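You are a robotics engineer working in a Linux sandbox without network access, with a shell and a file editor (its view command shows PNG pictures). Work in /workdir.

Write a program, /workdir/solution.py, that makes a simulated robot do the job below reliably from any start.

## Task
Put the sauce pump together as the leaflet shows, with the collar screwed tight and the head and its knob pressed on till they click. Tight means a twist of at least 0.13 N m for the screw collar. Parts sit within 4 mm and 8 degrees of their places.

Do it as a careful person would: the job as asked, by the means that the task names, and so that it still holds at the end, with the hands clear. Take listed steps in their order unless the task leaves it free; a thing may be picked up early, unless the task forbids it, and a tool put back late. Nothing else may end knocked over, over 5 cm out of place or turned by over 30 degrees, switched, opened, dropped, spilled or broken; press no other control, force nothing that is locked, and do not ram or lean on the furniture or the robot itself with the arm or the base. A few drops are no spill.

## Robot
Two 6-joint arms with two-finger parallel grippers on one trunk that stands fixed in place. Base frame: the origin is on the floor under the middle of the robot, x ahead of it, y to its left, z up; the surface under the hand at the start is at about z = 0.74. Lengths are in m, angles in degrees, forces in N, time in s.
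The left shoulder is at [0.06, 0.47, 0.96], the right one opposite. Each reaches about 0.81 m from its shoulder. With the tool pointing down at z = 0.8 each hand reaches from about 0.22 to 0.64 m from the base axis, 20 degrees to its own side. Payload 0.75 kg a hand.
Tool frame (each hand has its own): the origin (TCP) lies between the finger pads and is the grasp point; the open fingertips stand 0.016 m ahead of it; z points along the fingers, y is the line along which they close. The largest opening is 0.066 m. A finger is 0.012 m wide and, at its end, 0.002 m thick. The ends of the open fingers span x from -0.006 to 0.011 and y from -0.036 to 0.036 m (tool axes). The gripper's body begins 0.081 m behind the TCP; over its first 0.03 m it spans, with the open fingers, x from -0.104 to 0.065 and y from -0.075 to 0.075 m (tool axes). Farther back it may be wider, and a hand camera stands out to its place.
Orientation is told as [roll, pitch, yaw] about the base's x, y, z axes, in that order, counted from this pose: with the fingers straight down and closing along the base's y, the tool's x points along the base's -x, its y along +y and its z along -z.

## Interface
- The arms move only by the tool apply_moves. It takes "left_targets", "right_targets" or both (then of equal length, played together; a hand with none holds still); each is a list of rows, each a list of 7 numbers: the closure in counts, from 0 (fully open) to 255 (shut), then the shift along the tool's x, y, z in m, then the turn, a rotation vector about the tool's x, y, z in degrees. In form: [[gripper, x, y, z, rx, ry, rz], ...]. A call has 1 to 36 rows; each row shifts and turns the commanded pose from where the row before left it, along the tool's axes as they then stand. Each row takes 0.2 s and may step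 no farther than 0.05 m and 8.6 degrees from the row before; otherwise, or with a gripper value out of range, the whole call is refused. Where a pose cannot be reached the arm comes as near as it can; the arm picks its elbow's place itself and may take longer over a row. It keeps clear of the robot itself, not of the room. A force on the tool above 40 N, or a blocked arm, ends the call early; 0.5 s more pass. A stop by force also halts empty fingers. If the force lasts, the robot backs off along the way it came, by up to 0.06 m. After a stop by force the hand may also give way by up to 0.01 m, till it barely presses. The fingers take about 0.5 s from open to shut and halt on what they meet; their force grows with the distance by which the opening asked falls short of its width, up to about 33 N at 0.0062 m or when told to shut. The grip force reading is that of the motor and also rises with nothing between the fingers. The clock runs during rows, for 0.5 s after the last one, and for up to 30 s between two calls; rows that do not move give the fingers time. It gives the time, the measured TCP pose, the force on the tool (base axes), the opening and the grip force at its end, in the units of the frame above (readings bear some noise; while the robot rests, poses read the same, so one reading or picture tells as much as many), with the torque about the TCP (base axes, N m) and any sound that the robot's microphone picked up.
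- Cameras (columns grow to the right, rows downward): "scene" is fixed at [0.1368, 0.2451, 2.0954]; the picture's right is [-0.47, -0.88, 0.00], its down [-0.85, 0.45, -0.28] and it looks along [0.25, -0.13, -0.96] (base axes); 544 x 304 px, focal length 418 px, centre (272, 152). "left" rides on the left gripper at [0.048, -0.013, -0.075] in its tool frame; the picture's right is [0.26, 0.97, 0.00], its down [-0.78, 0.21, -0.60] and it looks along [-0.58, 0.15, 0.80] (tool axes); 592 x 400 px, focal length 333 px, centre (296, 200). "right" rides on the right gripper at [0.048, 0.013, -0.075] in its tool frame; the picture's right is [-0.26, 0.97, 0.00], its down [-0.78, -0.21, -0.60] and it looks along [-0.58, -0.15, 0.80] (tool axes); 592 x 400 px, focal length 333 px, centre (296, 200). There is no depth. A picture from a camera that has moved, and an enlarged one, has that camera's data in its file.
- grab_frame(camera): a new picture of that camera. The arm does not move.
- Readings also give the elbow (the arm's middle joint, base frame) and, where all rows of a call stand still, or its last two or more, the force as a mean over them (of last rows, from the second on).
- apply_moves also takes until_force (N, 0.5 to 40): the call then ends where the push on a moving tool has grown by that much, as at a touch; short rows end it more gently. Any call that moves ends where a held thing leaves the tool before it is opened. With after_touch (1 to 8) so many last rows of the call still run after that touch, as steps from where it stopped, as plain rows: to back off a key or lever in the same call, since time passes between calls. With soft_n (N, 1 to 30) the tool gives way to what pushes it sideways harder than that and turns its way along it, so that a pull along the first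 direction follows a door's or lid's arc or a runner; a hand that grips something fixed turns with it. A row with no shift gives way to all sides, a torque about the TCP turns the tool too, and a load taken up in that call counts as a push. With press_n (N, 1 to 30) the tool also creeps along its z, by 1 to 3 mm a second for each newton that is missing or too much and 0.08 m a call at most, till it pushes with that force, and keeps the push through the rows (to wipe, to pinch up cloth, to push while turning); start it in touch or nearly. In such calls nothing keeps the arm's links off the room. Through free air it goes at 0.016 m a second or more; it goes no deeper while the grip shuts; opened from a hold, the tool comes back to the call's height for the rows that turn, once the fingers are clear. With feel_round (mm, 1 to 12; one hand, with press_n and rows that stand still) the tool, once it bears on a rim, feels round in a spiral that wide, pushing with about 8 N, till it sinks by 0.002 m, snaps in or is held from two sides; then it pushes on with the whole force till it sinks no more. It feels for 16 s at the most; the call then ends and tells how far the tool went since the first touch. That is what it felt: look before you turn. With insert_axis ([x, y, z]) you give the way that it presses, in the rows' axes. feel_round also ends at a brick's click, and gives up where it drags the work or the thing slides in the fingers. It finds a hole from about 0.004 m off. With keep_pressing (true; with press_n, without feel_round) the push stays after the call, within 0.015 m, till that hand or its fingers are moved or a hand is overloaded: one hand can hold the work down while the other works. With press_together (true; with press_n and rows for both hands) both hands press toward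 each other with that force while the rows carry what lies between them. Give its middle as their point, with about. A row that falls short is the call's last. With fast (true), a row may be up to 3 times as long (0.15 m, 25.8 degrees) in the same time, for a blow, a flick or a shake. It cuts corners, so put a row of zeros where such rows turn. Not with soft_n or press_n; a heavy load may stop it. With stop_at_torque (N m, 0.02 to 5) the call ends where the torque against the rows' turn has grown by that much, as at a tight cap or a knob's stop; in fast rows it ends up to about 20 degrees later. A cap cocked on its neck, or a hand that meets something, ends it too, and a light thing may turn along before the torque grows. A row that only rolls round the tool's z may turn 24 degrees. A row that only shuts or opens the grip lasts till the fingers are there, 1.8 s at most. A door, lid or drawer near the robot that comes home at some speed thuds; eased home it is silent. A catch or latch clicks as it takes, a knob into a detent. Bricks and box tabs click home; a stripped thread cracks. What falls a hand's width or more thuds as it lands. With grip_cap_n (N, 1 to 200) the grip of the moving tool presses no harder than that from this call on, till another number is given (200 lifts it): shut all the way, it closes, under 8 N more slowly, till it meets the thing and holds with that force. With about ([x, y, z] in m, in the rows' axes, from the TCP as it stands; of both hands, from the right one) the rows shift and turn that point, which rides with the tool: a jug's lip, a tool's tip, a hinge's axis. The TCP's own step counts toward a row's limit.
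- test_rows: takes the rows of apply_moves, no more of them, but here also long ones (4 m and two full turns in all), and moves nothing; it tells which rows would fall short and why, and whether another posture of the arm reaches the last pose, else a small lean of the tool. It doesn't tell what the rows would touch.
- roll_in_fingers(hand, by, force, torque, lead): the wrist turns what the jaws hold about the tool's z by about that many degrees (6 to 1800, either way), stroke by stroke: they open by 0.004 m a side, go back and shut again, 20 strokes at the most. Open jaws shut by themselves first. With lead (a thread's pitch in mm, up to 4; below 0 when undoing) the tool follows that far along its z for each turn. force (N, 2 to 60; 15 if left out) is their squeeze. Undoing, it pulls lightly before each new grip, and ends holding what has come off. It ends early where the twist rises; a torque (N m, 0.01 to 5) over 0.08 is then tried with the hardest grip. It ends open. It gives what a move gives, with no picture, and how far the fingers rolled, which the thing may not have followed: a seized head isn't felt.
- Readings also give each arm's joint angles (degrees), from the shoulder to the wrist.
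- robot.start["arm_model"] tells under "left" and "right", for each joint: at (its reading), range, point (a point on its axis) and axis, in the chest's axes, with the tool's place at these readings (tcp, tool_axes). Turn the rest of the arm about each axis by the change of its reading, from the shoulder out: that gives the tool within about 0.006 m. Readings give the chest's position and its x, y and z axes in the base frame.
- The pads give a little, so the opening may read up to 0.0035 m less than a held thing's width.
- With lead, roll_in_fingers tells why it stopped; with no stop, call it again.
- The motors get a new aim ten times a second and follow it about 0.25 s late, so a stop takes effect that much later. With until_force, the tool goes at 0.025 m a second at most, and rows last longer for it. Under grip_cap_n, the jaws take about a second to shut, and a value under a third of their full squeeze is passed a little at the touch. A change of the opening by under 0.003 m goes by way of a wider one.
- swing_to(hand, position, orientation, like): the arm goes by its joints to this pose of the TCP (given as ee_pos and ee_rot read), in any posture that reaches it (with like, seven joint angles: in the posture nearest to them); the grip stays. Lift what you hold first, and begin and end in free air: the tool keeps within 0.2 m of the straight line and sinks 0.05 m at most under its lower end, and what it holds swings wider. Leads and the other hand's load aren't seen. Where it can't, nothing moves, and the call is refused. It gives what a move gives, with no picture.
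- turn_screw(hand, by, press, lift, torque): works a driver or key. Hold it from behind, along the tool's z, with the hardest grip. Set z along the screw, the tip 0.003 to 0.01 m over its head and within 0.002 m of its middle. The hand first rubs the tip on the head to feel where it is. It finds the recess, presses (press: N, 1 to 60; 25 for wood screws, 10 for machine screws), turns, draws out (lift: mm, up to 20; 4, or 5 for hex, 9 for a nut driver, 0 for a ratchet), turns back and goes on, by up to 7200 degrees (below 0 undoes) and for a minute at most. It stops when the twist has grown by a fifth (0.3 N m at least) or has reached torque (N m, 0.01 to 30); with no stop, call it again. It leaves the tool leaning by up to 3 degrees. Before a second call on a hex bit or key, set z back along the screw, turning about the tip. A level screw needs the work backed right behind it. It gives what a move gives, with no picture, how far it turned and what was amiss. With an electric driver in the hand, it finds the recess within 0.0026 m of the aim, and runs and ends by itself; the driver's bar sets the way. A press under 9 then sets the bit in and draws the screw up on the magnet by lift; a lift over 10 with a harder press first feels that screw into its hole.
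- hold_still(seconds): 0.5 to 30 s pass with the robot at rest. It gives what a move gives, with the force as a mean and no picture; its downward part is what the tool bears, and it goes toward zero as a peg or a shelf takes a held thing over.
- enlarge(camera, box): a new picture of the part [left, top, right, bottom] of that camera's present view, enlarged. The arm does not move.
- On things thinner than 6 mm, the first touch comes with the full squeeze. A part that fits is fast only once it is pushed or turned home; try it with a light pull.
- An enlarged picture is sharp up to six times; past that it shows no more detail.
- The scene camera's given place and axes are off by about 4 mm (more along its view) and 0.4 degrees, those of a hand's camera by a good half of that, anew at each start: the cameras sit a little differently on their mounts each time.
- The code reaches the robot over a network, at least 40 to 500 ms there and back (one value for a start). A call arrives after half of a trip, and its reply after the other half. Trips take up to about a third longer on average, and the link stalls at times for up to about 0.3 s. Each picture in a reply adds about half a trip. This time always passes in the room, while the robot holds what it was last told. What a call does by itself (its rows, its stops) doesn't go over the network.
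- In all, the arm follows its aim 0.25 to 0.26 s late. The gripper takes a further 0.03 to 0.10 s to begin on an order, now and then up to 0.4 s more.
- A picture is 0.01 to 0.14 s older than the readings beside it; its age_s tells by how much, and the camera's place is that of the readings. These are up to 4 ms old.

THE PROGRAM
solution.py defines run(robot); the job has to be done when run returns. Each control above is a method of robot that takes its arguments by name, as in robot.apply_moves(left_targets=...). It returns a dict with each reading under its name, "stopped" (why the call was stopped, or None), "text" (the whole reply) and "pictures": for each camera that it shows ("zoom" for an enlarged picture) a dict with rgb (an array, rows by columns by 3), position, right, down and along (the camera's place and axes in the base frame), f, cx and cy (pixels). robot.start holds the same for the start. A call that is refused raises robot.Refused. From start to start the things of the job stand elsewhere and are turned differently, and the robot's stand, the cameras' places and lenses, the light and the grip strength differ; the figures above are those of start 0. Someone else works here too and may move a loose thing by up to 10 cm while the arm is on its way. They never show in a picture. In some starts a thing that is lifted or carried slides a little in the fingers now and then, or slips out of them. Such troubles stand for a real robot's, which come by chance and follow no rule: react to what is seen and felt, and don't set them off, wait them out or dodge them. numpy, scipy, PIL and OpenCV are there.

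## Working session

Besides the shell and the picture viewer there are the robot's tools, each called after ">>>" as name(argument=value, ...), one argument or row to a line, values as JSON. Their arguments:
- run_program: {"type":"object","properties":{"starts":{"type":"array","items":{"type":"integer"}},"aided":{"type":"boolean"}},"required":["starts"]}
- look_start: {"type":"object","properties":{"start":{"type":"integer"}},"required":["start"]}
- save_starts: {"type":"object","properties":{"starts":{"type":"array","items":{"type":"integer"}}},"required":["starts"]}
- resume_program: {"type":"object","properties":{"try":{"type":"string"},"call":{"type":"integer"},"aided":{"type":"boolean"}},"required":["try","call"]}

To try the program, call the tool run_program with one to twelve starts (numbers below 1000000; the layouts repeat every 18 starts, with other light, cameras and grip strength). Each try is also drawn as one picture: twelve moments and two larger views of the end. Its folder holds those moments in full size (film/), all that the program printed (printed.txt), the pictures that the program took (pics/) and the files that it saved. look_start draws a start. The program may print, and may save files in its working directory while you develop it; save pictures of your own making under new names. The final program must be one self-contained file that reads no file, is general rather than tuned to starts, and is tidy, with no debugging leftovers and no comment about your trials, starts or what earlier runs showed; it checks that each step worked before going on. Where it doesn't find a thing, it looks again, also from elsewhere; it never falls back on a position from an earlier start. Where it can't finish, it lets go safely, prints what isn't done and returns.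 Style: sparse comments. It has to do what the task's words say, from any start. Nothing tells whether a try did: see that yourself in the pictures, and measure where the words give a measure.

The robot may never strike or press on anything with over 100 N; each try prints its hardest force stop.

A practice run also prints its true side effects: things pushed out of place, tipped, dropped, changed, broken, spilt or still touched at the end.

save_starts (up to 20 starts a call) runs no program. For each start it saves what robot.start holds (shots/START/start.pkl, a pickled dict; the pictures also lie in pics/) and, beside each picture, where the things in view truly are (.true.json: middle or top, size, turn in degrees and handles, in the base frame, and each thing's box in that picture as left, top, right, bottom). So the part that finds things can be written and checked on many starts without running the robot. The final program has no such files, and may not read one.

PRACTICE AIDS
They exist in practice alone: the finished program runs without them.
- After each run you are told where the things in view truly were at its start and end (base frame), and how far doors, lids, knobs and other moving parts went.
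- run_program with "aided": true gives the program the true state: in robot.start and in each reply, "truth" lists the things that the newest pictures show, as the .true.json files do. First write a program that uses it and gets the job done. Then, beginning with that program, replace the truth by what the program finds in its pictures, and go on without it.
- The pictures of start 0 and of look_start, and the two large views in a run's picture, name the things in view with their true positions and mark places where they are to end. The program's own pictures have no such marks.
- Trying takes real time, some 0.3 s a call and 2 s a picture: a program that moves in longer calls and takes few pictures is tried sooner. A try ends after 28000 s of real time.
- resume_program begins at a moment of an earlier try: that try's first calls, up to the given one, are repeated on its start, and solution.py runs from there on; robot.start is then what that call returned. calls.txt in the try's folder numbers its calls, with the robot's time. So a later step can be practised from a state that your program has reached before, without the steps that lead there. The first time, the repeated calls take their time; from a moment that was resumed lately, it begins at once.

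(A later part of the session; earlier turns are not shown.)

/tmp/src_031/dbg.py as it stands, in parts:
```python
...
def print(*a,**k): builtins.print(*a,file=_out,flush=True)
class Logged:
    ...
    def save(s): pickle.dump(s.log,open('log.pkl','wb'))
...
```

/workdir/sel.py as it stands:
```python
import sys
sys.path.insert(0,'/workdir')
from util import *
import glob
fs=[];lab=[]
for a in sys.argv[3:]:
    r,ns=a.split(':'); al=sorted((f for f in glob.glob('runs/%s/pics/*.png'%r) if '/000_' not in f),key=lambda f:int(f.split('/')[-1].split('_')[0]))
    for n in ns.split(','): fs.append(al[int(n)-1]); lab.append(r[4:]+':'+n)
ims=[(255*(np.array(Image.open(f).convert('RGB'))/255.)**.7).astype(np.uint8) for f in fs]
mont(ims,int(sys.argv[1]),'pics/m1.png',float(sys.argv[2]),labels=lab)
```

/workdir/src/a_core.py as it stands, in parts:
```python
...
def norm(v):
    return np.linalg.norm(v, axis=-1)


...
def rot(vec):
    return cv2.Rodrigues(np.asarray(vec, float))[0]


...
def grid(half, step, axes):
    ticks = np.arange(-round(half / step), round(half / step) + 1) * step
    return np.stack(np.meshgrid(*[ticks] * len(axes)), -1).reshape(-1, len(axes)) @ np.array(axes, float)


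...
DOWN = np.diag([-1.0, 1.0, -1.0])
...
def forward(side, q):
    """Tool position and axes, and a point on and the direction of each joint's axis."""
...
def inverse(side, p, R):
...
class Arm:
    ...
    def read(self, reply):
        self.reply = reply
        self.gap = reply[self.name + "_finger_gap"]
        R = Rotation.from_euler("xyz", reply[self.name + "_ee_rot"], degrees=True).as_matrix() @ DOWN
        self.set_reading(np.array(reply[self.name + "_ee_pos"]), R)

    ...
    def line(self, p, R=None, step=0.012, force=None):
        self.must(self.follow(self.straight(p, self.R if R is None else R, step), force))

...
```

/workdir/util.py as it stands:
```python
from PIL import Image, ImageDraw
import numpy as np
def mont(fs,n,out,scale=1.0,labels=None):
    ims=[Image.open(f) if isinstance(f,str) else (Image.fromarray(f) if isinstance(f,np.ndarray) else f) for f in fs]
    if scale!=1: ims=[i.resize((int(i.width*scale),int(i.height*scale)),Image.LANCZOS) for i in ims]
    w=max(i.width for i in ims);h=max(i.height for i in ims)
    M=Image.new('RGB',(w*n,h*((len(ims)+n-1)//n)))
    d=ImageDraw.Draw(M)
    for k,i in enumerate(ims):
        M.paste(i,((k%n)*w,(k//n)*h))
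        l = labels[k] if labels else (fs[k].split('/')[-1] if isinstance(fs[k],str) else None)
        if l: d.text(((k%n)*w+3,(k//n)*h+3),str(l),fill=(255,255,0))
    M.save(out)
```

```bash
cd /workdir && f(){ grep -v "in hand\|LACK" runs/032_start$1/dbg.txt | cut -c1-165; }; echo 3; f 3 | tail -19; echo 9; f 9 | grep -A12 "CHECK collar"; echo 5; f 5 | grep -A22 "sight spring" | head -30
```

```text
3
[235 p79]  measure [0.81 0.64 0.8 ] tip (1.4 -0.1 25.1) mid (1.0 -0.3 96.1) t1.3 true (1.0 0.0 96.0) t1
[241 p82]  measure [0.8  0.65 0.82] tip (1.2 0.8 5.8) mid (1.2 0.5 76.8) t0.1 true (1.0 0.0 76.0) t0
[243 p82]  enter True (-0.5 0.3 5.1) (-0.9 -0.4 -15.5) 
[248 p82]  lowered collar (1.2 1.3 6.6) [2.2, 1.6, 16.6]  sep 52
[254 p83] CHECK collar True 0.59 high 4.6 true (1.0 2.0 72.0) t8 crock 0.70 err(-2.8 1.5 -0.4) tilt 0/0
[254 p83]  turn right [50. 71.  2.]
[261 p84]  stroke 0.75 high 14.2 gap 55.9 m  0.16 [0.555, 0.01] -90.0 138.0
trouble: the collar is not where it was
[277 p94] survey cro(-6.4 3.2 -0.4) kno(-2.2 1.2 -0.0) hea(-3.9 1.6 0.1) bar(-7.1 3.2 -0.4) plu(-7.7 3.7 -0.4) col(-4.1 3.1 5.9)
[277 p94]  turn left [ 50.   5. -82.]
trouble: the collar is not where it was
[293 p104] survey cro(-6.4 3.2 -0.4) kno(-2.2 1.2 -0.0) hea(-3.9 1.6 0.1) bar(-7.1 3.2 -0.4) plu(-7.7 3.7 -0.4) col(-4.1 3.1 5.9)
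[293 p104]  turn left [ 50.   5. -82.]
trouble: the collar is not where it was
[309 p114] survey cro(-6.4 3.2 -0.4) kno(-2.2 1.2 -0.0) hea(-3.9 1.6 0.1) bar(-7.1 3.2 -0.4) plu(-7.7 3.7 -0.4) col(-4.1 3.1 5.9)
[309 p114]  turn left [ 50.   5. -82.]
trouble: the collar is not where it was
not done: the collar is not where it was
END calls 316 pics 115 real 1159 cpu 115
9
[300 p105] CHECK collar True 0.78 high 4.2 true (0.0 -2.0 73.0) t8 crock 0.62 err(1.3 3.5 0.0) tilt 0/0
[300 p105]  turn left [ 35.   0. -87.]
[307 p106]  stroke 0.63 high 13.9 gap 56.0 m  0.18 [0.505, 0.21] -90.0 170.0
trouble: the collar is not where it was
[322 p116] survey cro(1.0 2.5 0.0) kno(1.9 3.2 0.0) hea(1.4 2.9 0.0) bar(1.1 3.1 0.1) plu(2.3 1.1 -0.3) col(2.0 3.5 5.9)
[322 p116]  turn left [ 35.  30. -57.]
trouble: the collar is not where it was
[336 p126] survey cro(1.0 2.5 0.0) kno(1.9 3.2 0.0) hea(1.4 2.9 0.0) bar(1.1 3.1 0.1) plu(2.3 1.1 -0.3) col(2.0 3.5 5.9)
[336 p126]  turn left [ 35.  30. -57.]
trouble: the collar is not where it was
[350 p136] survey cro(1.0 2.5 0.0) kno(1.9 3.2 0.0) hea(1.4 2.9 0.0) bar(1.1 3.1 0.1) plu(2.3 1.1 -0.3) col(2.0 3.5 5.9)
[350 p136]  turn left [ 35.  30. -57.]
trouble: the collar is not where it was
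5
[121 p43]  sight spring right 1 0.70 err(4.1 -0.1 1.0) tilt 1/0
[123 p44]  sight spring right 2 0.70 err(6.2 0.4 1.1) tilt 1/0
[127 p44]  grasp spring tilt 31 cost 1.0 gap 21.6 [ 34.  30.  92.  35.  38. -66.]
[135 p47]  measure [0.8  0.64 0.78] tip (1.5 3.6 21.7) mid (1.6 3.4 107.7) t1.1 true (2.0 4.0 108.0) t1
[141 p50]  measure [0.78 0.64 0.75] tip (-0.6 1.9 7.6) mid (-1.1 1.8 93.6) t0.6 true (-1.0 2.0 94.0) t0
[150 p53]  measure [0.78 0.63 0.76] tip (0.4 1.1 6.4) mid (-0.2 1.1 92.4) t0.6 true (0.0 1.0 93.0) t0
[152 p53]  enter True (0.7 0.3 5.9) (-0.7 -1.8 -14.2) 
[153 p53]  lowered spring (0.3 1.6 -0.9) [6.3, 7.3, 0.5]  sep 52
[159 p54] CHECK spring False 0.48 true (0.0 1.0 4.0) t0
[161 p55] CHECK spring False 0.50 true (0.0 1.0 4.0) t0
[172 p64] survey cro(6.3 3.1 -0.5) kno(8.4 1.9 0.1) col(7.0 0.9 -5.8) plu(5.4 3.0 -0.0) hea(8.3 2.4 0.0) bar(6.9 1.9 -0.5) spr(-59.5 -424.4 -56.6)
trouble: the spring is not where it was
[185 p75] survey cro(6.3 3.1 -0.5) kno(8.4 1.9 0.1) col(7.0 0.9 -5.8) plu(5.4 3.0 -0.0) hea(8.3 2.4 0.0) bar(6.9 1.9 -0.5)
[187 p76] CHECK spring False 0.51 true (0.0 1.0 4.0) t0
[189 p77] CHECK spring False 0.50 true (0.0 1.0 4.0) t0
[199 p86] survey cro(6.3 3.1 -0.5) kno(8.4 1.9 0.1) col(7.0 0.9 -5.8) plu(5.4 3.0 -0.0) hea(8.3 2.4 0.0) bar(6.9 1.9 -0.5)
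trouble: the spring is nowhere to be seen
[226 p103] survey cro(6.3 3.1 -0.5) kno(8.4 1.9 0.1) col(7.0 0.9 -5.8) plu(5.4 3.0 -0.0) hea(8.3 2.4 0.0) bar(6.9 1.9 -0.5)
[228 p104] CHECK spring False 0.49 true (0.0 1.0 4.0) t0
[230 p105] CHECK spring False 0.49 true (0.0 1.0 4.0) t0
[240 p114] survey cro(6.3 3.1 -0.5) kno(8.4 1.9 0.1) col(7.0 0.9 -5.8) plu(5.4 3.0 -0.0) hea(8.3 2.4 0.0) bar(6.9 1.9 -0.5)
trouble: the spring is nowhere to be seen
[267 p131] survey cro(6.3 3.1 -0.5) kno(8.4 1.9 0.1) col(7.0 0.9 -5.8) plu(5.4 3.0 -0.0) hea(8.3 2.4 0.0) bar(6.9 1.9 -0.5)
[269 p132] CHECK spring False 0.51 true (0.0 1.0 4.0) t0
```

```bash
cd /workdir && grep -h "CHECK spring" runs/032*/dbg.txt | cut -c1-50 | awk '{print $6}' | tr '\n' ' '; grep -h "lowered collar\|CHECK collar" runs/03[12]*/dbg.txt | cut -c1-100; python3 sel.py 3 0.7 032_start5:54,55 032_start3:83,84,85 032_start9:105
```

```text
1.27 0.96 1.32 1.14 0.48 0.50 0.51 0.50 0.49 0.49 0.51 0.49 1.30 1.21 1.20 [206 p66]  lowered collar (1.1 -1.4 5.6) [5.4, -5.7, 15.2]  sep 50
[212 p67] CHECK collar True 0.74 high -1.7 true (0.0 0.0 67.0) t0 crock 0.69 err(1.6 -9.4 -0.5) tilt
[247 p68]  lowered collar (1.8 -1.0 4.8) [5.6, -4.9, 17.6]  sep 52
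[253 p69] CHECK collar True 0.79 high -0.9 true (0.0 0.0 67.0) t0 crock 0.68 err(7.5 -5.1 -0.4) tilt
[242 p67]  lowered collar (2.7 -1.1 3.6) [2.5, -2.3, 14.4]  sep 52
[248 p68] CHECK collar True 0.78 high -1.4 true (0.0 0.0 67.0) t0 crock 0.68 err(2.0 -7.3 -0.5) tilt
[217 p70]  lowered collar (-0.1 0.5 -0.8) [-0.5, 2.7, 5.2]  sep 62
[223 p71] CHECK collar True 0.75 high -1.7 true (0.0 0.0 67.0) t0 crock 0.69 err(1.7 -9.1 -0.5) tilt
[229 p71]  lowered collar (1.0 1.4 0.9) [3.3, 3.3, 1.5]  sep 52
[235 p72] CHECK collar True 0.72 high -2.0 true (-1.0 0.0 67.0) t0 crock 0.68 err(3.7 2.9 -0.4) tilt
[248 p82]  lowered collar (1.2 1.3 6.6) [2.2, 1.6, 16.6]  sep 52
[254 p83] CHECK collar True 0.59 high 4.6 true (1.0 2.0 72.0) t8 crock 0.70 err(-2.8 1.5 -0.4) tilt 
[245 p70]  lowered collar (1.7 -1.3 6.6) [0.3, -1.4, 13.4]  sep 52
[251 p71] CHECK collar True 0.77 high -0.9 true (0.0 0.0 67.0) t0 crock 0.67 err(10.7 -11.1 -0.5) ti
[239 p72]  lowered collar (0.4 0.9 1.2) [-1.5, 0.0, 9.5]  sep 52
[245 p73] CHECK collar True 0.8 high -0.5 true (0.0 0.0 67.0) t0 crock 0.69 err(-13.8 3.6 -0.5) tilt
[273 p84]  lowered collar (0.9 0.9 1.5) [3.0, 1.4, 0.6]  sep 52
[279 p85] CHECK collar True 0.71 high -1.3 true (0.0 0.0 67.0) t0 crock 0.67 err(3.9 5.9 -0.3) tilt 
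[294 p104]  lowered collar (1.9 0.5 4.0) [4.1, -1.4, 15.2]  sep 39
[300 p105] CHECK collar True 0.78 high 4.2 true (0.0 -2.0 73.0) t8 crock 0.62 err(1.3 3.5 0.0) tilt 
```

View /workdir/pics/m1.png

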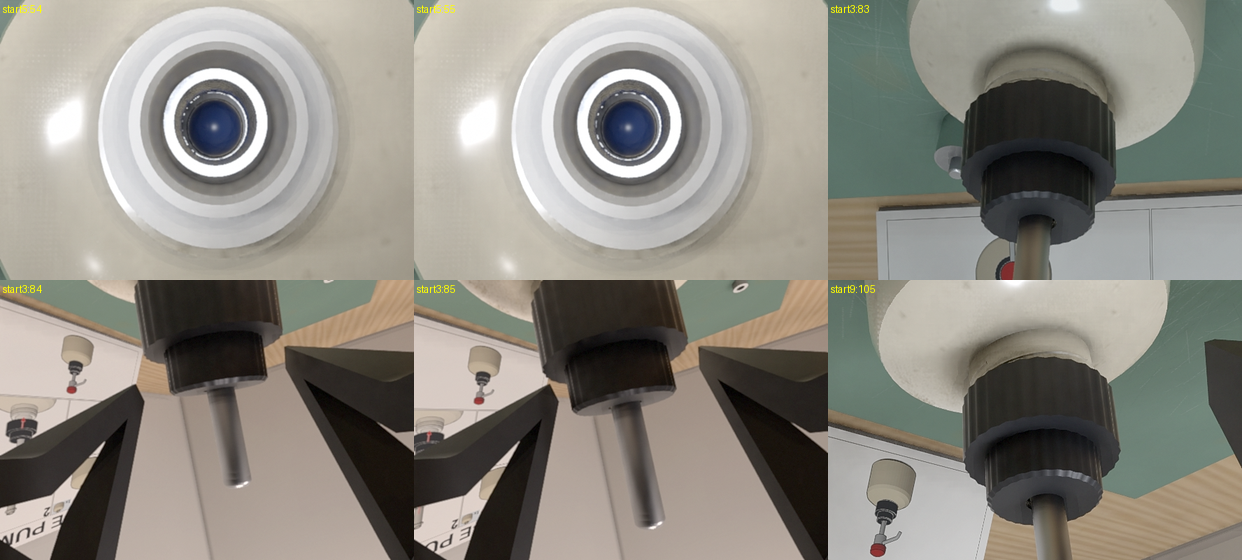

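```bash
cd /workdir && f(){ grep -v "LACK\|stopped in row" runs/032_start$1/dbg.txt | cut -c1-150; }; echo 6; f 6 | grep -A34 " front" | head -36; echo 2; f 2 | grep -A42 " front" | grep -v "in hand" | head -40
```

```text
6
[324 p83]  front 178.2 [150. 206.] -91.0 85.0
[327 p84]  sight head right 1 0.84 err(-14.2 5.0 -1.0) tilt 13/12 yaw 153/154
[330 p85]  sight head left 1 0.79 err(-14.7 4.1 -0.5) tilt 12/12 yaw 153/154
[332 p86]  sight head left 2 0.83 err(-13.7 4.0 -0.0) tilt 13/12 yaw 153/154
[342 p86]  grasp head tilt 33 cost 2.2 gap 28.5 [ 67.  44.  76. -50.  33.  60.]
[350 p89]   in hand [0.6  0.55] (-0.7 0.5 0.6) 1.5
[350 p89]  measure [0.84 0.88 0.74] tip (2.3 -1.4 38.8) mid (1.3 -1.1 106.8) t2.2 true (2.5 -0.7 106.0) t2
[362 p92]   in hand [0.68 0.68] (-0.9 0.4 0.2) 0.2
[362 p92]  measure [0.86 0.86 0.85] tip (-0.4 0.5 6.8) mid (-0.9 0.8 74.8) t1.6 true (-0.5 1.3 74.0) t1
[367 p92]  enter False (0.2 -0.7 7.0) (-0.2 -1.0 0.8) 
[380 p95]   in hand [0.64 0.63] (0.2 -0.6 -0.3) 0.2
[380 p95]  measure [0.85 0.86 0.79] tip (-1.7 0.5 7.4) mid (-2.6 0.7 75.3) t1.9 true (-1.5 1.3 73.0) t1
[386 p98]   in hand [0.67 0.67] (-0.1 0.3 0.3) 0.2
[386 p98]  measure [0.84 0.85 0.81] tip (-1.7 0.6 5.4) mid (-2.3 1.0 73.4) t2.0 true (-1.5 1.3 73.0) t2
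[394 p101]   in hand [0.64 0.64] (-0.8 -0.5 -0.8) 0.4
[394 p101]  measure [0.86 0.85 0.8 ] tip (-0.6 -0.2 9.8) mid (-1.9 0.5 77.8) t3.4 true (-0.5 0.3 76.0) t3
[402 p104]   in hand [0.63 0.63] (-0.8 0.1 0.1) 0.2
[402 p104]  measure [0.85 0.87 0.75] tip (-0.4 0.4 15.7) mid (-0.7 0.5 83.7) t0.6 true (-0.5 0.3 84.0) t1
[415 p107]   in hand [0.63 0.63] (-0.3 -0.2 -0.5) 0.4
[415 p107]  measure [0.86 0.86 0.8 ] tip (-0.6 0.3 8.7) mid (-1.4 0.5 76.7) t1.5 true (-0.6 0.7 76.0) t1
[425 p110]   in hand [0.66 0.66] (-0.0 0.2 0.4) 0.3
[425 p110]  measure [0.84 0.85 0.83] tip (-0.9 1.0 4.2) mid (-1.0 1.1 72.2) t0.8 true (-0.6 0.7 72.0) t1
[428 p110]  enter False (-0.9 1.0 4.2) (-0.4 0.8 1.5) 
[441 p113]   in hand [0.63 0.63] (0.0 -0.3 -0.9) 0.5
[441 p113]  measure [0.86 0.85 0.8 ] tip (-0.6 -0.0 10.0) mid (-1.5 0.3 78.0) t1.6 true (-0.5 0.3 77.0) t1
[451 p116]   in hand [0.65 0.65] (-0.9 0.3 0.1) 0.2
[451 p116]  measure [0.85 0.86 0.81] tip (-0.5 0.4 7.7) mid (-0.8 0.6 75.7) t0.9 true (-0.6 0.7 75.0) t1
[458 p116]  enter False (0.7 -0.2 7.7) (0.6 -0.3 0.8) 
trouble: the head does not go in
[470 p124] survey cro(-14.0 4.4 0.2) kno(-14.3 3.5 0.1) bar(-14.6 5.5 -0.5) plu(-13.7 4.6 -1.5) col(-13.5 4.9 0.2)
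[478 p127]   in hand [0.61 0.19] (-0.1 -0.3 -0.3) 0.1
[478 p127]  measure [0.86 0.84 0.75] tip (-0.6 -1.4 31.2) mid (-1.3 -1.2 99.2) t1.1 true (-0.7 -1.9 99.0) t1
[490 p130]   in hand [0.59 0.59] (-0.2 -0.0 -0.5) 0.4
[490 p130]  measure [0.84 0.83 0.8 ] tip (-0.5 0.7 7.9) mid (-1.4 1.0 75.9) t1.5 true (-0.7 1.1 75.0) t1
[499 p130]  enter False (-0.2 0.3 4.9) (-1.0 1.1 -1.0) 
2
[344 p85]  front 180.0 [151. 199.] -94.0 109.0
[347 p86]  sight head right 1 0.81 err(1.2 3.8 -0.0) tilt 0/0 yaw -143/-143
[349 p87]  sight head right 2 0.84 err(1.6 3.5 -0.9) tilt 1/0 yaw -143/-143
[359 p87]  grasp head tilt 32 cost 2.5 gap 29.0 [  8.  29. 104.  48.  36. -87.]
[367 p90]  measure [0.8  0.82 0.72] tip (4.0 0.1 22.4) mid (4.2 -0.2 90.4) t0.7 true (4.5 -0.3 91.0) t1
[374 p93]  measure [0.74 0.8  0.81] tip (-0.6 -1.1 4.4) mid (-0.5 -1.0 72.4) t0.9 true (-0.5 -1.3 74.0) t1
[376 p93]  enter True (0.3 0.1 -0.4) (0.6 -0.2 -4.6) 
   [381] {'heard': 'snap'}
[381 p93]  lowered head (-1.4 -1.1 0.8) [5.2, 2.6, 12.7] snap sep 65
[386 p94] CHECK head True 0.58 high 0.4 true (0.4 0.3 136.0) t1 crock 0.82 err(3.6 3.4 -0.3) tilt 0/0
[389 p95]  sight knob left 1 0.85 err(4.4 2.1 -1.4) tilt 0/0
[391 p96]  sight knob left 2 0.87 err(4.6 2.6 -2.5) tilt 0/0
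[406 p96]  grasp knob tilt 34 cost 0.6 gap 35.7 [ 64.  49.  62. -24.  39.  48.]
[414 p99]  measure [0.73 0.73 0.71] tip (5.6 -2.6 31.3) mid (4.9 -2.9 59.4) t6.7 true (4.6 -2.3 59.0) t6
[428 p102]  measure [0.73 0.78 0.71] tip (0.8 1.4 5.1) mid (0.8 2.2 33.2) t3.2 true (0.6 1.7 33.0) t3
[439 p105]  measure [0.74 0.78 0.82] tip (0.3 1.4 0.5) mid (0.5 1.8 28.6) t1.1 true (0.6 1.7 28.0) t1
[445 p108]  measure [0.74 0.78 0.83] tip (-0.5 1.9 3.2) mid (-0.4 2.1 31.4) t0.1 true (-0.4 1.7 31.0) t1
[453 p111]  measure [0.67 0.77 0.72] tip (0.8 0.3 -0.2) mid (0.9 0.7 27.9) t0.9 true (0.6 1.7 28.0) t2
[465 p118] survey cro(2.9 3.0 -0.6) bar(2.5 4.3 -0.5) plu(3.2 2.4 -0.6) col(3.4 2.9 -1.1) hea(1.9 3.9 -0.6) kno(2.3 4.1 -0.6)
[467 p119]  sight knob left 1 0.81 err(2.9 1.2 -0.0) tilt 24/155
[469 p120]  sight knob left 2 0.78 err(1.5 2.6 -0.4) tilt 23/155
[478 p120]  grasp knob tilt 34 cost 1.7 gap 38.4 [  52.   42.   72.   12.   64. -118.]
[486 p123]  measure [0.77 0.87 0.48] tip (0.5 2.1 46.9) mid (-0.3 1.5 75.0) t5.6 true (1.0 2.0 70.0) t175
[495 p126]  measure [0.73 0.9  0.64] tip (0.8 2.5 20.3) mid (0.7 2.9 48.5) t1.0 true (1.0 3.0 43.0) t177
[506 p129]  measure [0.72 0.88 0.65] tip (-0.0 1.1 7.9) mid (-0.5 1.5 36.0) t3.3 true (-0.0 2.0 31.0) t176
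[517 p132]  measure [0.67 0.89 0.65] tip (0.7 2.5 7.5) mid (0.6 2.9 35.6) t1.2 true (1.0 3.0 30.0) t177
[528 p135]  measure [0.72 0.89 0.66] tip (0.0 1.3 8.1) mid (-0.3 1.9 36.3) t2.7 true (-0.0 2.0 31.0) t176
[538 p138]  measure [0.68 0.88 0.58] tip (0.3 1.5 7.3) mid (0.2 1.9 35.4) t1.4 true (-0.0 2.0 30.0) t177
[543 p141]  measure [0.71 0.91 0.73] tip (0.0 1.2 6.4) mid (-0.3 1.7 34.6) t2.3 true (-0.0 2.0 29.0) t176
```

```bash
cd /workdir && cat lg.py; python3 lg.py 032_start6 350 368; python3 lg.py 032_start2 412 456 | grep -v "enlarge\|grab"
```

```text
import sys; exec(open('dev.py').read())
L=pickle.load(open('runs/%s/log.pkl'%sys.argv[1],'rb')); a,b=int(sys.argv[2]),int(sys.argv[3]); last={}
for i,(n,k,r) in enumerate(L):
    out=''
    for s in ('left','right'):
        if s+'_ee_pos' not in r: continue
        p=np.array(r[s+'_ee_pos']); q=np.delete(r[s+'_joint angles'],2)
        R=Rotation.from_euler("xyz",r[s+"_ee_rot"],degrees=True).as_matrix()@DOWN; qq=inverse(1 if s=='left' else -1,p,R)
        if qq is not None: q=qq
        if s in last and (s+'_targets' in k or norm(p-last[s][0])>.00025): out+=' %s%d dp%s dq %s F%s'%(s[0].upper(),len(k.get(s+'_targets',[])),mm(p-last[s][0]),np.round(q-last[s][1],2).tolist(),r[s+'_wrist_force'])
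        last[s]=(p,q)
    if a<=i+1<=b: print(i+1,n[:5],r.get('time',''),out)
350 grab_  
351 apply 803.5  L3 dp(-1.2 0.9 -13.9) dq [-0.27, -0.09, 2.49, 0.87, -1.86, -0.35] F[1.8, -2.1, 1.1] R0 dp(1.4 0.0 0.9) dq [-0.08, 0.21, -0.49, 0.04, 0.17, -0.05] F[-5.0, -1.5, -0.7]
352 apply 805.6  L6 dp(-1.1 -0.3 -7.4) dq [0.01, -0.09, 1.5, 0.14, -1.3, 0.66] F[3.8, -5.0, 1.6]
353 apply 807.5  L6 dp(0.8 0.8 -0.9) dq [-0.03, -0.1, 0.41, -0.32, -0.4, -0.13] F[4.6, -5.7, 0.5]
354 apply 809.5  L6 dp(-1.6 -0.6 2.5) dq [0.14, -0.12, -0.29, 0.08, 0.5, 0.07] F[-1.6, 3.2, -1.6]
355 apply 811.4  L6 dp(-0.2 0.9 -2.3) dq [-0.06, -0.15, 0.67, 0.0, -0.43, 0.23] F[0.1, 0.0, -1.2]
356 apply 813.0  L4 dp(-1.5 1.3 -14.7) dq [-0.03, -0.17, 3.01, -0.19, -2.52, 0.26] F[0.2, 0.7, -3.6]
357 apply 814.5  L4 dp(2.4 -1.2 2.2) dq [0.02, 0.03, -0.15, -0.57, -0.64, 0.39] F[2.7, -2.3, -2.3]
358 apply 816.0  L4 dp(-0.3 0.0 0.5) dq [0.01, -0.08, 0.05, 0.05, 0.01, 0.06] F[2.8, -4.1, -1.5]
359 enlar  
360 apply 820.8  L0 dp(-0.4 0.2 1.8) dq [-0.0, -0.25, 0.14, 0.07, -0.03, -0.07] F[2.7, -2.7, -1.3] R18 dp(-158.0 50.8 32.6) dq [31.72, -23.18, 22.46, -46.32, -14.21, 101.08] F[1.0, 0.4, 2.1]
361 enlar  
362 grab_  
363 apply 828.9  L4 dp(0.4 -0.6 2.9) dq [0.07, -0.2, -0.02, -0.3, -0.21, 0.18] F[5.3, -6.3, 0.5] R0 dp(-0.4 -0.2 -2.5) dq [0.07, 0.11, 0.27, -0.11, -0.11, 0.07] F[-0.6, -0.9, 1.7]
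364 apply 830.5  L4 dp(-0.9 0.1 -2.7) dq [0.09, -0.02, 0.52, -0.19, -0.32, 0.29] F[0.5, 0.1, -3.5] R0 dp(-0.1 0.0 -0.3) dq [0.01, -0.01, 0.07, -0.01, -0.06, 0.02] F[0.2, -0.2, 0.9]
365 apply 831.8  L3 dp(-0.3 -0.3 -6.2) dq [0.02, 0.51, 0.1, 0.07, -0.1, 0.11] F[-4.2, 5.0, -0.8] R0 dp(0.0 0.3 -0.2) dq [0.01, 0.1, -0.13, 0.05, 0.11, -0.01] F[0.4, -1.3, 0.8]
366 apply 833.1  L3 dp(-0.1 0.2 0.2) dq [0.02, 0.04, -0.15, -0.03, 0.25, 0.01] F[-3.5, 3.8, -1.6]
367 apply 834.5  L3 dp(0.2 -0.4 -0.2) dq [-0.01, 0.02, 0.05, 0.04, -0.2, -0.02] F[2.7, -2.9, 1.4]
368 apply 835.6  L2 dp(0.6 0.4 25.1) dq [0.05, -0.92, -2.83, 0.06, 2.85, -0.34] F[0.8, 1.2, -3.2] R0 dp(0.0 -0.1 -0.3) dq [-0.01, -0.01, 0.07, 0.0, -0.06, -0.0] F[0.2, -1.2, -0.2]
412 apply 928.5  L0 dp(-0.3 0.1 2.3) dq [0.01, -0.22, 0.03, 0.0, -0.01, 0.02] F[1.4, -2.9, -0.9] R25 dp(-144.1 135.3 23.7) dq [42.03, 9.63, -20.69, -65.48, 20.92, 133.74] F[-2.5, -7.0, -2.1]
413 enlar  
415 apply 933.4  L2 dp(-1.3 7.8 -14.3) dq [-2.69, -0.18, 2.35, 8.58, 0.22, -3.82] F[1.9, -2.2, 1.9] R0 dp(-0.3 0.8 -0.2) dq [0.07, 0.24, -0.36, -0.02, 0.24, 0.0] F[-1.0, -5.7, -0.9]
416 apply 935.3  L6 dp(0.8 -1.7 -2.3) dq [-0.06, -0.55, 1.88, 0.61, -2.49, -0.42] F[4.3, -4.2, 1.5]
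417 apply 937.3  L6 dp(-0.2 -1.0 -6.1) dq [0.12, 0.92, -0.81, -0.22, 0.79, 0.02] F[0.2, -0.1, -0.7]
418 apply 939.2  L6 dp(-0.8 -0.1 1.8) dq [0.02, -0.19, 0.03, 0.13, 0.1, -0.37] F[0.0, -1.3, -0.3]
419 apply 941.3  L6 dp(-0.9 -0.8 0.7) dq [0.09, -0.1, 0.08, 0.07, -0.08, 0.03] F[4.3, -5.0, 1.5]
420 apply 943.0  L4 dp(-0.8 1.2 -12.5) dq [0.02, -0.05, 2.29, -0.04, -1.77, 0.18] F[-0.4, 0.5, -2.1] R0 dp(0.1 0.2 -0.2) dq [-0.01, 0.01, 0.02, 0.02, -0.09, -0.08] F[0.1, -2.5, -0.6]
421 apply 944.5  L4 dp(0.6 -0.3 1.5) dq [-0.03, -0.01, -0.18, 0.06, -0.03, 0.36] F[0.6, -0.4, -1.2]
422 apply 946.0  L4 dp(1.0 0.2 0.7) dq [-0.07, -0.02, -0.01, -0.01, -0.18, 0.19] F[7.0, -6.1, 0.9]
423 apply 947.6  L4 dp(-0.4 -0.2 0.1) dq [0.02, -0.07, 0.13, 0.08, -0.09, 0.47] F[7.6, -6.8, 1.9]
424 apply 949.1  L4 dp(0.1 0.7 -0.4) dq [-0.11, 0.02, -0.02, 0.2, 0.18, 0.23] F[1.7, -1.0, -1.6]
425 enlar  
426 apply 954.7  L0 dp(-0.3 0.2 1.8) dq [0.04, -0.28, 0.22, -0.13, -0.15, 0.1] F[1.6, -0.8, -1.4] R22 dp(146.7 -136.1 -20.9) dq [-42.22, -9.85, 20.64, 65.52, -21.07, -133.59] F[0.5, 0.6, 1.7]
427 enlar  
429 apply 961.2  L6 dp(-0.6 -1.6 7.6) dq [0.42, 1.03, -3.68, -1.34, 3.49, -0.95] F[5.4, -6.1, 2.8] R0 dp(0.2 -0.3 -2.2) dq [-0.04, 0.21, 0.04, 0.0, 0.01, 0.11] F[-1.2, 0.0, 0.6]
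430 apply 963.3  L6 dp(0.5 -1.3 4.3) dq [0.07, 0.27, -1.24, -0.13, 0.76, 0.12] F[2.6, -1.8, 0.9] R0 dp(0.1 -0.1 -0.4) dq [-0.02, 0.02, 0.04, 0.03, -0.05, -0.06] F[-1.6, -1.0, 1.7]
431 apply 965.2  L6 dp(2.3 1.8 -6.2) dq [-0.2, 0.67, -0.27, -0.22, 0.3, -0.15] F[5.1, -4.8, 2.0] R0 dp(0.1 -0.2 -0.2) dq [-0.0, 0.04, -0.06, -0.11, 0.08, 0.07] F[-2.0, -0.9, 1.2]
432 apply 967.2  L6 dp(-1.1 0.3 -1.9) dq [-0.02, 0.06, 0.12, 0.26, 0.24, -0.06] F[5.5, -5.2, 2.0] R0 dp(0.0 -0.1 -0.3) dq [-0.03, 0.02, 0.03, 0.06, -0.0, 0.0] F[-1.8, -0.8, 1.0]
433 apply 968.8  L4 dp(-0.9 0.6 -5.9) dq [-0.01, -0.11, 1.23, 0.14, -0.81, 0.01] F[-1.6, 0.7, -2.0]
434 apply 970.3  L4 dp(0.5 -0.8 -2.6) dq [0.04, -0.02, 0.64, -0.01, -0.93, 0.05] F[7.5, -5.9, 1.4]
435 apply 971.9  L4 dp(-0.4 -0.1 0.3) dq [0.0, -0.05, 0.04, 0.11, 0.02, -0.06] F[6.9, -6.8, 1.3]
436 enlar  
437 apply 977.3  L0 dp(-0.5 0.2 0.5) dq [0.02, -0.15, 0.17, -0.01, -0.02, 0.02] F[5.1, -4.4, 0.9] R22 dp(-144.9 135.3 24.3) dq [41.98, 9.34, -20.42, -65.38, 20.78, 133.21] F[-1.2, -7.2, -2.1]
438 enlar  
440 apply 984.3  L6 dp(1.2 0.2 4.2) dq [0.11, 0.41, -1.63, -0.84, 1.37, 0.12] F[6.6, -7.5, 2.9] R0 dp(-0.4 0.5 0.5) dq [0.09, 0.03, -0.1, -0.1, 0.04, 0.13] F[-1.0, -4.4, -0.4]
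441 apply 985.8  L4 dp(-1.3 -0.9 -2.0) dq [0.13, -0.01, 0.36, 0.04, -0.26, 0.07] F[7.4, -6.7, 2.6]
442 enlar  
443 apply 991.3  L0 dp(-0.5 0.3 0.2) dq [0.01, -0.17, 0.28, -0.0, -0.1, 0.01] F[4.8, -4.8, 0.5] R22 dp(145.0 -136.1 -21.1) dq [-42.04, -9.71, 20.35, 65.25, -20.58, -133.28] F[0.0, 0.2, 1.4]
444 enlar  
446 apply 998.0  L4 dp(-0.3 -1.5 -3.9) dq [0.0, -0.21, 1.31, 0.51, -1.58, 0.05] F[2.0, -2.6, -0.5] R0 dp(0.4 -0.2 -1.7) dq [-0.02, 0.13, 0.09, -0.02, -0.15, 0.06] F[-0.8, -0.8, 1.7]
447 apply 999.8  L4 dp(-0.2 0.9 -1.6) dq [-0.07, -0.16, 0.56, 0.1, -0.3, 0.12] F[0.2, -0.8, -2.7] R0 dp(0.0 -0.1 -0.4) dq [-0.04, 0.05, -0.0, 0.1, 0.06, -0.11] F[0.3, 0.1, 1.2]
448 apply 1001.3  L4 dp(0.5 0.2 2.2) dq [-0.05, -0.05, -0.28, -0.0, 0.2, 0.49] F[7.5, -7.5, 1.6] R0 dp(0.1 -0.2 -0.4) dq [-0.03, 0.01, 0.06, 0.03, -0.04, -0.07] F[0.0, -1.5, 1.8]
449 apply 1003.0  L4 dp(0.7 0.0 -1.4) dq [-0.03, -0.06, 0.45, -0.01, -0.62, 0.36] F[0.9, -3.1, 0.0] R0 dp(0.1 -0.1 -0.3) dq [0.02, 0.02, -0.01, -0.14, -0.02, 0.18] F[-0.8, -0.5, 1.3]
450 enlar  
451 apply 1008.6  L0 dp(-0.9 0.6 2.3) dq [-0.05, -0.12, -0.28, 0.22, 0.62, -0.11] F[-0.5, 0.0, -1.3] R22 dp(-145.8 136.1 23.6) dq [42.06, 9.3, -20.17, -65.11, 20.55, 133.0] F[-1.0, -6.6, -1.7]
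452 enlar  
454 apply 1015.2  L6 dp(-0.4 0.6 16.5) dq [-0.08, -1.6, 0.31, 0.28, -0.39, -1.88] F[2.9, -2.7, 0.7] R0 dp(-0.5 0.7 0.3) dq [0.07, 0.04, -0.12, 0.02, 0.01, 0.01] F[-0.2, -3.7, -1.3]
455 apply 1016.7  L6 dp(1.5 4.3 7.4) dq [-0.28, -0.46, -0.64, -0.39, 1.16, 0.41] F[-1.0, 0.9, -0.8] R0 dp(-0.3 0.2 -0.2) dq [0.01, 0.04, -0.07, 0.1, 0.05, -0.02] F[0.9, -0.4, -0.7]
456 apply 1018.1  L3 dp(-0.6 1.4 -0.4) dq [-0.06, 0.03, -0.16, -0.03, 0.64, -0.16] F[0.1, 0.6, -3.0]
```

```bash
cd /workdir && cat > aims.py <<'E'
import sys; exec(open('dev.py').read())
def aims(run):
    L=pickle.load(open('runs/%s/log.pkl'%run,'rb')); cmd={}; out=[]; last={}
    for i,(n,k,r) in enumerate(L):
        for s,sd in (('left',1),('right',-1)):
            if s+'_ee_pos' not in r: continue
            p=np.array(r[s+'_ee_pos']); R=Rotation.from_euler("xyz",r[s+"_ee_rot"],degrees=True).as_matrix()@DOWN; q=inverse(sd,p,R)
            if n=='swing_to' and k['hand']==s: cmd[s]=(np.array(k['position']),Rotation.from_euler("xyz",k['orientation'],degrees=True).as_matrix()@DOWN)
            if s+'_targets' in k:
                P,Q=cmd[s]; A=[]; a0=inverse(sd,P,Q)
                for row in k[s+'_targets']:
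                    P=P+Q@row[1:4]; Q=Q@rot(np.radians(row[4:])); A.append(inverse(sd,P,Q))
                cmd[s]=(p,R) if r['stopped'] else (P,Q)
                if all(a is not None for a in A) and q is not None and last[s] is not None: out.append(dict(call=i+1,side=sd,a0=a0,A=np.array(A),q0=last[s],q=q,stop=r['stopped'],F=r[s+'_wrist_force'],gap=r[s+'_finger_gap']))
            last[s]=q
    return out
if __name__=='__main__':
    a,b=map(int,sys.argv[2:4])
    for c in aims(sys.argv[1]):
        if a<=c['call']<=b and len(c['A'])<9: print(c['call'],np.round(c['q']).astype(int),' '.join('j%d[%s|%.2f]'%(j,' '.join('%.1f'%x for x in c['A'][:,j]-c['q0'][j]),c['q'][j]-c['q0'][j]) for j in (1,2)))
E
python3 aims.py 032_start6 348 368;python3 aims.py 032_start2 415 441
```

```text
351 [ 49  40  50 -14  61  28] j1[0.3 0.6 1.0|-0.09] j2[1.0 1.8 2.4|2.49]
352 [ 49  40  51 -14  60  28] j1[-2.4 -2.4 0.1 1.1 1.1 -0.4|-0.09] j2[-0.6 -0.6 0.8 1.4 1.4 1.1|1.50]
353 [ 49  39  52 -15  59  28] j1[-2.3 -2.3 0.2 1.2 1.2 -0.3|-0.10] j2[-2.0 -2.0 -0.6 0.0 0.0 -0.4|0.41]
354 [ 50  39  51 -14  60  28] j1[-2.2 -2.2 0.3 1.3 1.3 -0.2|-0.12] j2[-2.5 -2.5 -1.1 -0.5 -0.5 -0.8|-0.29]
355 [ 49  39  52 -14  59  29] j1[-2.1 -2.1 0.4 1.4 1.4 -0.1|-0.15] j2[-2.1 -2.1 -0.7 -0.1 -0.1 -0.5|0.67]
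356 [ 49  39  55 -15  57  29] j1[-1.2 -1.2 -1.2 -1.2|-0.17] j2[2.1 2.1 2.1 1.1|3.01]
357 [ 49  39  55 -15  56  29] j1[-1.2 -1.2 -1.2 -1.2|0.03] j2[-0.6 -0.6 -0.6 -1.2|-0.15]
358 [ 49  39  55 -15  56  29] j1[-1.2 -1.2 -1.2 -1.2|-0.08] j2[-0.7 -0.7 -0.7 -1.0|0.05]
363 [ 50  38  55 -15  56  29] j1[-1.5 -1.5 -1.5 -1.5|-0.20] j2[0.3 0.3 0.3 0.1|-0.02]
364 [ 50  38  56 -16  55  30] j1[-1.2 -1.2 -1.2 -1.2|-0.02] j2[0.4 0.4 0.4 -0.1|0.52]
365 [ 50  39  56 -16  55  30] j1[0.9 1.5 1.5|0.51] j2[-0.7 -0.7 -0.7|0.10]
366 [ 50  39  55 -16  56  30] j1[0.6 1.0 1.0|0.04] j2[-0.7 -0.7 -0.7|-0.15]
367 [ 50  39  56 -16  55  30] j1[0.6 1.0 1.0|0.02] j2[-0.7 -0.7 -0.7|0.05]
368 [ 50  38  53 -15  58  29] j1[-2.0 -2.8|-0.92] j2[-2.1 -3.3|-2.83]
415 [44 38 49  6 60 -6] j1[0.1 0.8|-0.18] j2[1.2 1.5|2.35]
416 [44 38 51  7 57 -6] j1[-2.7 -2.7 -0.2 0.8 0.8 -0.4|-0.55] j2[-1.1 -1.1 0.3 0.9 0.9 0.9|1.88]
417 [44 39 50  7 58 -6] j1[-1.9 -1.9 0.6 1.6 1.6 0.2|0.92] j2[-3.2 -3.2 -1.8 -1.2 -1.2 -1.1|-0.81]
418 [44 39 50  7 58 -6] j1[-2.6 -2.6 -0.2 0.9 0.9 -0.6|-0.19] j2[-2.5 -2.5 -1.1 -0.5 -0.5 -0.3|0.03]
419 [44 39 50  7 58 -6] j1[-2.4 -2.4 0.0 1.1 1.1 -0.4|-0.10] j2[-2.6 -2.6 -1.2 -0.6 -0.6 -0.4|0.08]
420 [45 38 52  7 56 -6] j1[-1.2 -1.2 -1.2 -1.2|-0.05] j2[1.8 1.8 1.8 1.0|2.29]
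421 [44 38 52  7 56 -6] j1[-1.2 -1.2 -1.2 -1.2|-0.01] j2[-0.6 -0.6 -0.6 -0.8|-0.18]
422 [44 38 52  7 56 -6] j1[-1.2 -1.2 -1.2 -1.2|-0.02] j2[-0.7 -0.7 -0.7 -0.7|-0.01]
423 [44 38 52  7 56 -5] j1[-1.2 -1.2 -1.2 -1.2|-0.07] j2[-0.9 -0.9 -0.9 -0.6|0.13]
424 [44 38 52  7 56 -5] j1[-1.2 -1.2 -1.2 -1.2|0.02] j2[-1.0 -1.0 -1.0 -0.6|-0.02]
429 [45 39 49  6 60 -6] j1[3.5 3.5 1.0 -0.0 -0.0 1.5|1.03] j2[-8.1 -8.1 -6.7 -6.1 -6.1 -5.9|-3.68]
430 [45 39 47  6 60 -6] j1[2.6 2.6 0.2 -0.9 -0.9 0.5|0.27] j2[-4.7 -4.7 -3.3 -2.7 -2.7 -2.3|-1.24]
431 [45 40 47  6 61 -6] j1[2.6 2.6 0.1 -0.9 -0.9 0.4|0.67] j2[-3.6 -3.6 -2.2 -1.6 -1.6 -1.2|-0.27]
432 [45 40 47  6 61 -6] j1[2.1 2.1 -0.3 -1.4 -1.4 -0.2|0.06] j2[-3.3 -3.3 -1.9 -1.3 -1.3 -0.9|0.12]
433 [45 40 49  6 60 -6] j1[-0.8 -0.8 -0.8 -0.8|-0.11] j2[0.5 0.5 0.5 0.1|1.23]
434 [45 40 49  6 59 -6] j1[-0.8 -0.8 -0.8 -0.8|-0.02] j2[-0.6 -0.6 -0.6 -0.7|0.64]
435 [45 40 49  6 59 -6] j1[-0.8 -0.8 -0.8 -0.8|-0.05] j2[-1.6 -1.6 -1.6 -1.2|0.04]
440 [45 40 48  5 60 -6] j1[2.1 2.1 -0.3 -1.4 -1.4 -0.2|0.41] j2[-5.0 -5.0 -3.6 -3.0 -3.0 -2.6|-1.63]
441 [45 40 48  5 60 -6] j1[-0.8 -0.8 -0.8 -0.8|-0.01] j2[-0.6 -0.6 -0.6 -0.5|0.36]
```

```bash
cd /workdir && cat > an30.py <<'E'
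from aims import *
import matplotlib; matplotlib.use('Agg'); import matplotlib.pyplot as plt
D=[]
runs=sorted(glob.glob('runs/03[12]_*'))
for ri,d in enumerate(runs):
    for c in aims(d[5:]):
        if c['stop']: continue
        q=c['q']; p,_,points,axes=forward(c['side'],q)
        reach=norm(points[2:4,:2]-points[0,:2])*np.sign([q[1]+11.3,1]); load=11*reach[0]+8.5*reach[1]+3.3*(norm(p[:2]-points[0,:2])-reach[1])
        A=np.r_[c['a0'][None],c['A']]
        for j in range(6):
            d_=np.diff(A[:,j]); mv=q[j]-c['q0'][j]; s=np.sign(mv)
            if abs(mv)>.3 and (d_*s>-.02).all() and abs(c['F'][2])<6: D.append((ri,c['side'],j,s,load,q[j]-A[-1,j],abs(mv),abs(d_[-1]),p[2],c['gap'],c['call']))
D=np.array(D); np.save('/tmp/D.npy',D)
f,ax=plt.subplots(2,3,figsize=(16,9))
for j,a in enumerate(ax.ravel()):
    for s,m in ((1,'o'),(-1,'x')):
        k=(D[:,2]==j)&(D[:,3]==s); a.scatter(D[k,4],D[k,5],c=D[k,0]*2+D[k,1]/2,marker=m,s=12,cmap='nipy_spectral')
    a.set_title('j%d'%j); a.grid(); a.set_ylim(-2.5,4.5 if j==1 else 2.5)
plt.tight_layout(); plt.savefig('pics/m1.png',dpi=80)
E
python3 an30.py 2>&1 | tail -3
```

```text
    import matplotlib; matplotlib.use('Agg'); import matplotlib.pyplot as plt
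    ^^^^^^^^^^^^^^^^^
ModuleNotFoundError: No module named 'matplotlib'
```

View /workdir/pics/m1.png

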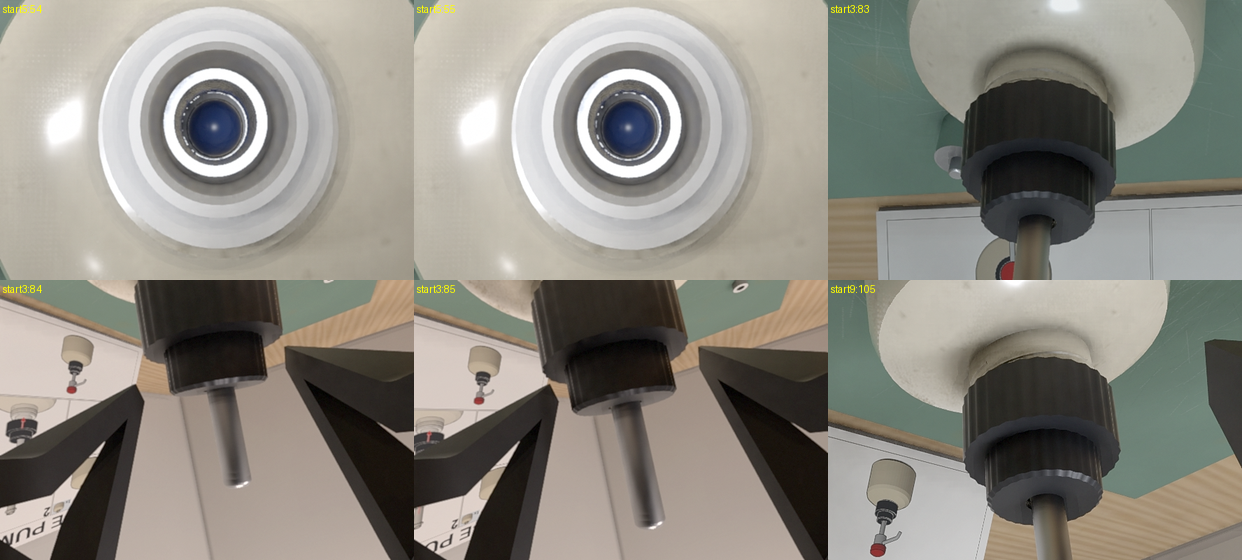

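```bash
cd /workdir && cat >> util.py <<'E'

def scatter(x,y,col,xr,yr,title='',w=440,h=330):
    import cv2
    im=np.full((h,w,3),255,np.uint8)
    X=lambda v:int((v-xr[0])/(xr[1]-xr[0])*w); Y=lambda v:int(h-(v-yr[0])/(yr[1]-yr[0])*h)
    for r,ax in ((xr,0),(yr,1)):
        st=10**np.floor(np.log10((r[1]-r[0])/2))
        for v in np.arange(np.ceil(r[0]/st)*st,r[1],st):
            cv2.line(im,(X(v),0) if ax==0 else (0,Y(v)),(X(v),h) if ax==0 else (w,Y(v)),(220,220,220)); cv2.putText(im,'%g'%round(v,4),(X(v),h-3) if ax==0 else (1,Y(v)),0,.35,(0,0,0))
    for a,b,c in zip(x,y,col): cv2.circle(im,(X(a),Y(b)),2,[int(k) for k in c],-1)
    cv2.putText(im,title,(w//2,14),0,.5,(0,0,0)); return im
E
python3 - <<'E'
s=open('/workdir/an30.py').read()
s=s.replace("import matplotlib; matplotlib.use('Agg'); import matplotlib.pyplot as plt","from util import scatter")
s=s[:s.index("f,ax=")]+'''ims=[]
for j in range(6):
    k=D[:,2]==j; ims.append(scatter(D[k,4],D[k,5],[(255*(s>0),150*(m<1.5),255*(s<0)) for s,m in D[k][:,[3,6]]],(0,8),(-2.5,4.5 if j==1 else 2.5),'j%d'%j))
mont(ims,3,'pics/m1.png')
'''
open('/workdir/an30.py','w').write(s)
E
python3 an30.py 2>&1 | tail -3
```

```text
(no output)
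```

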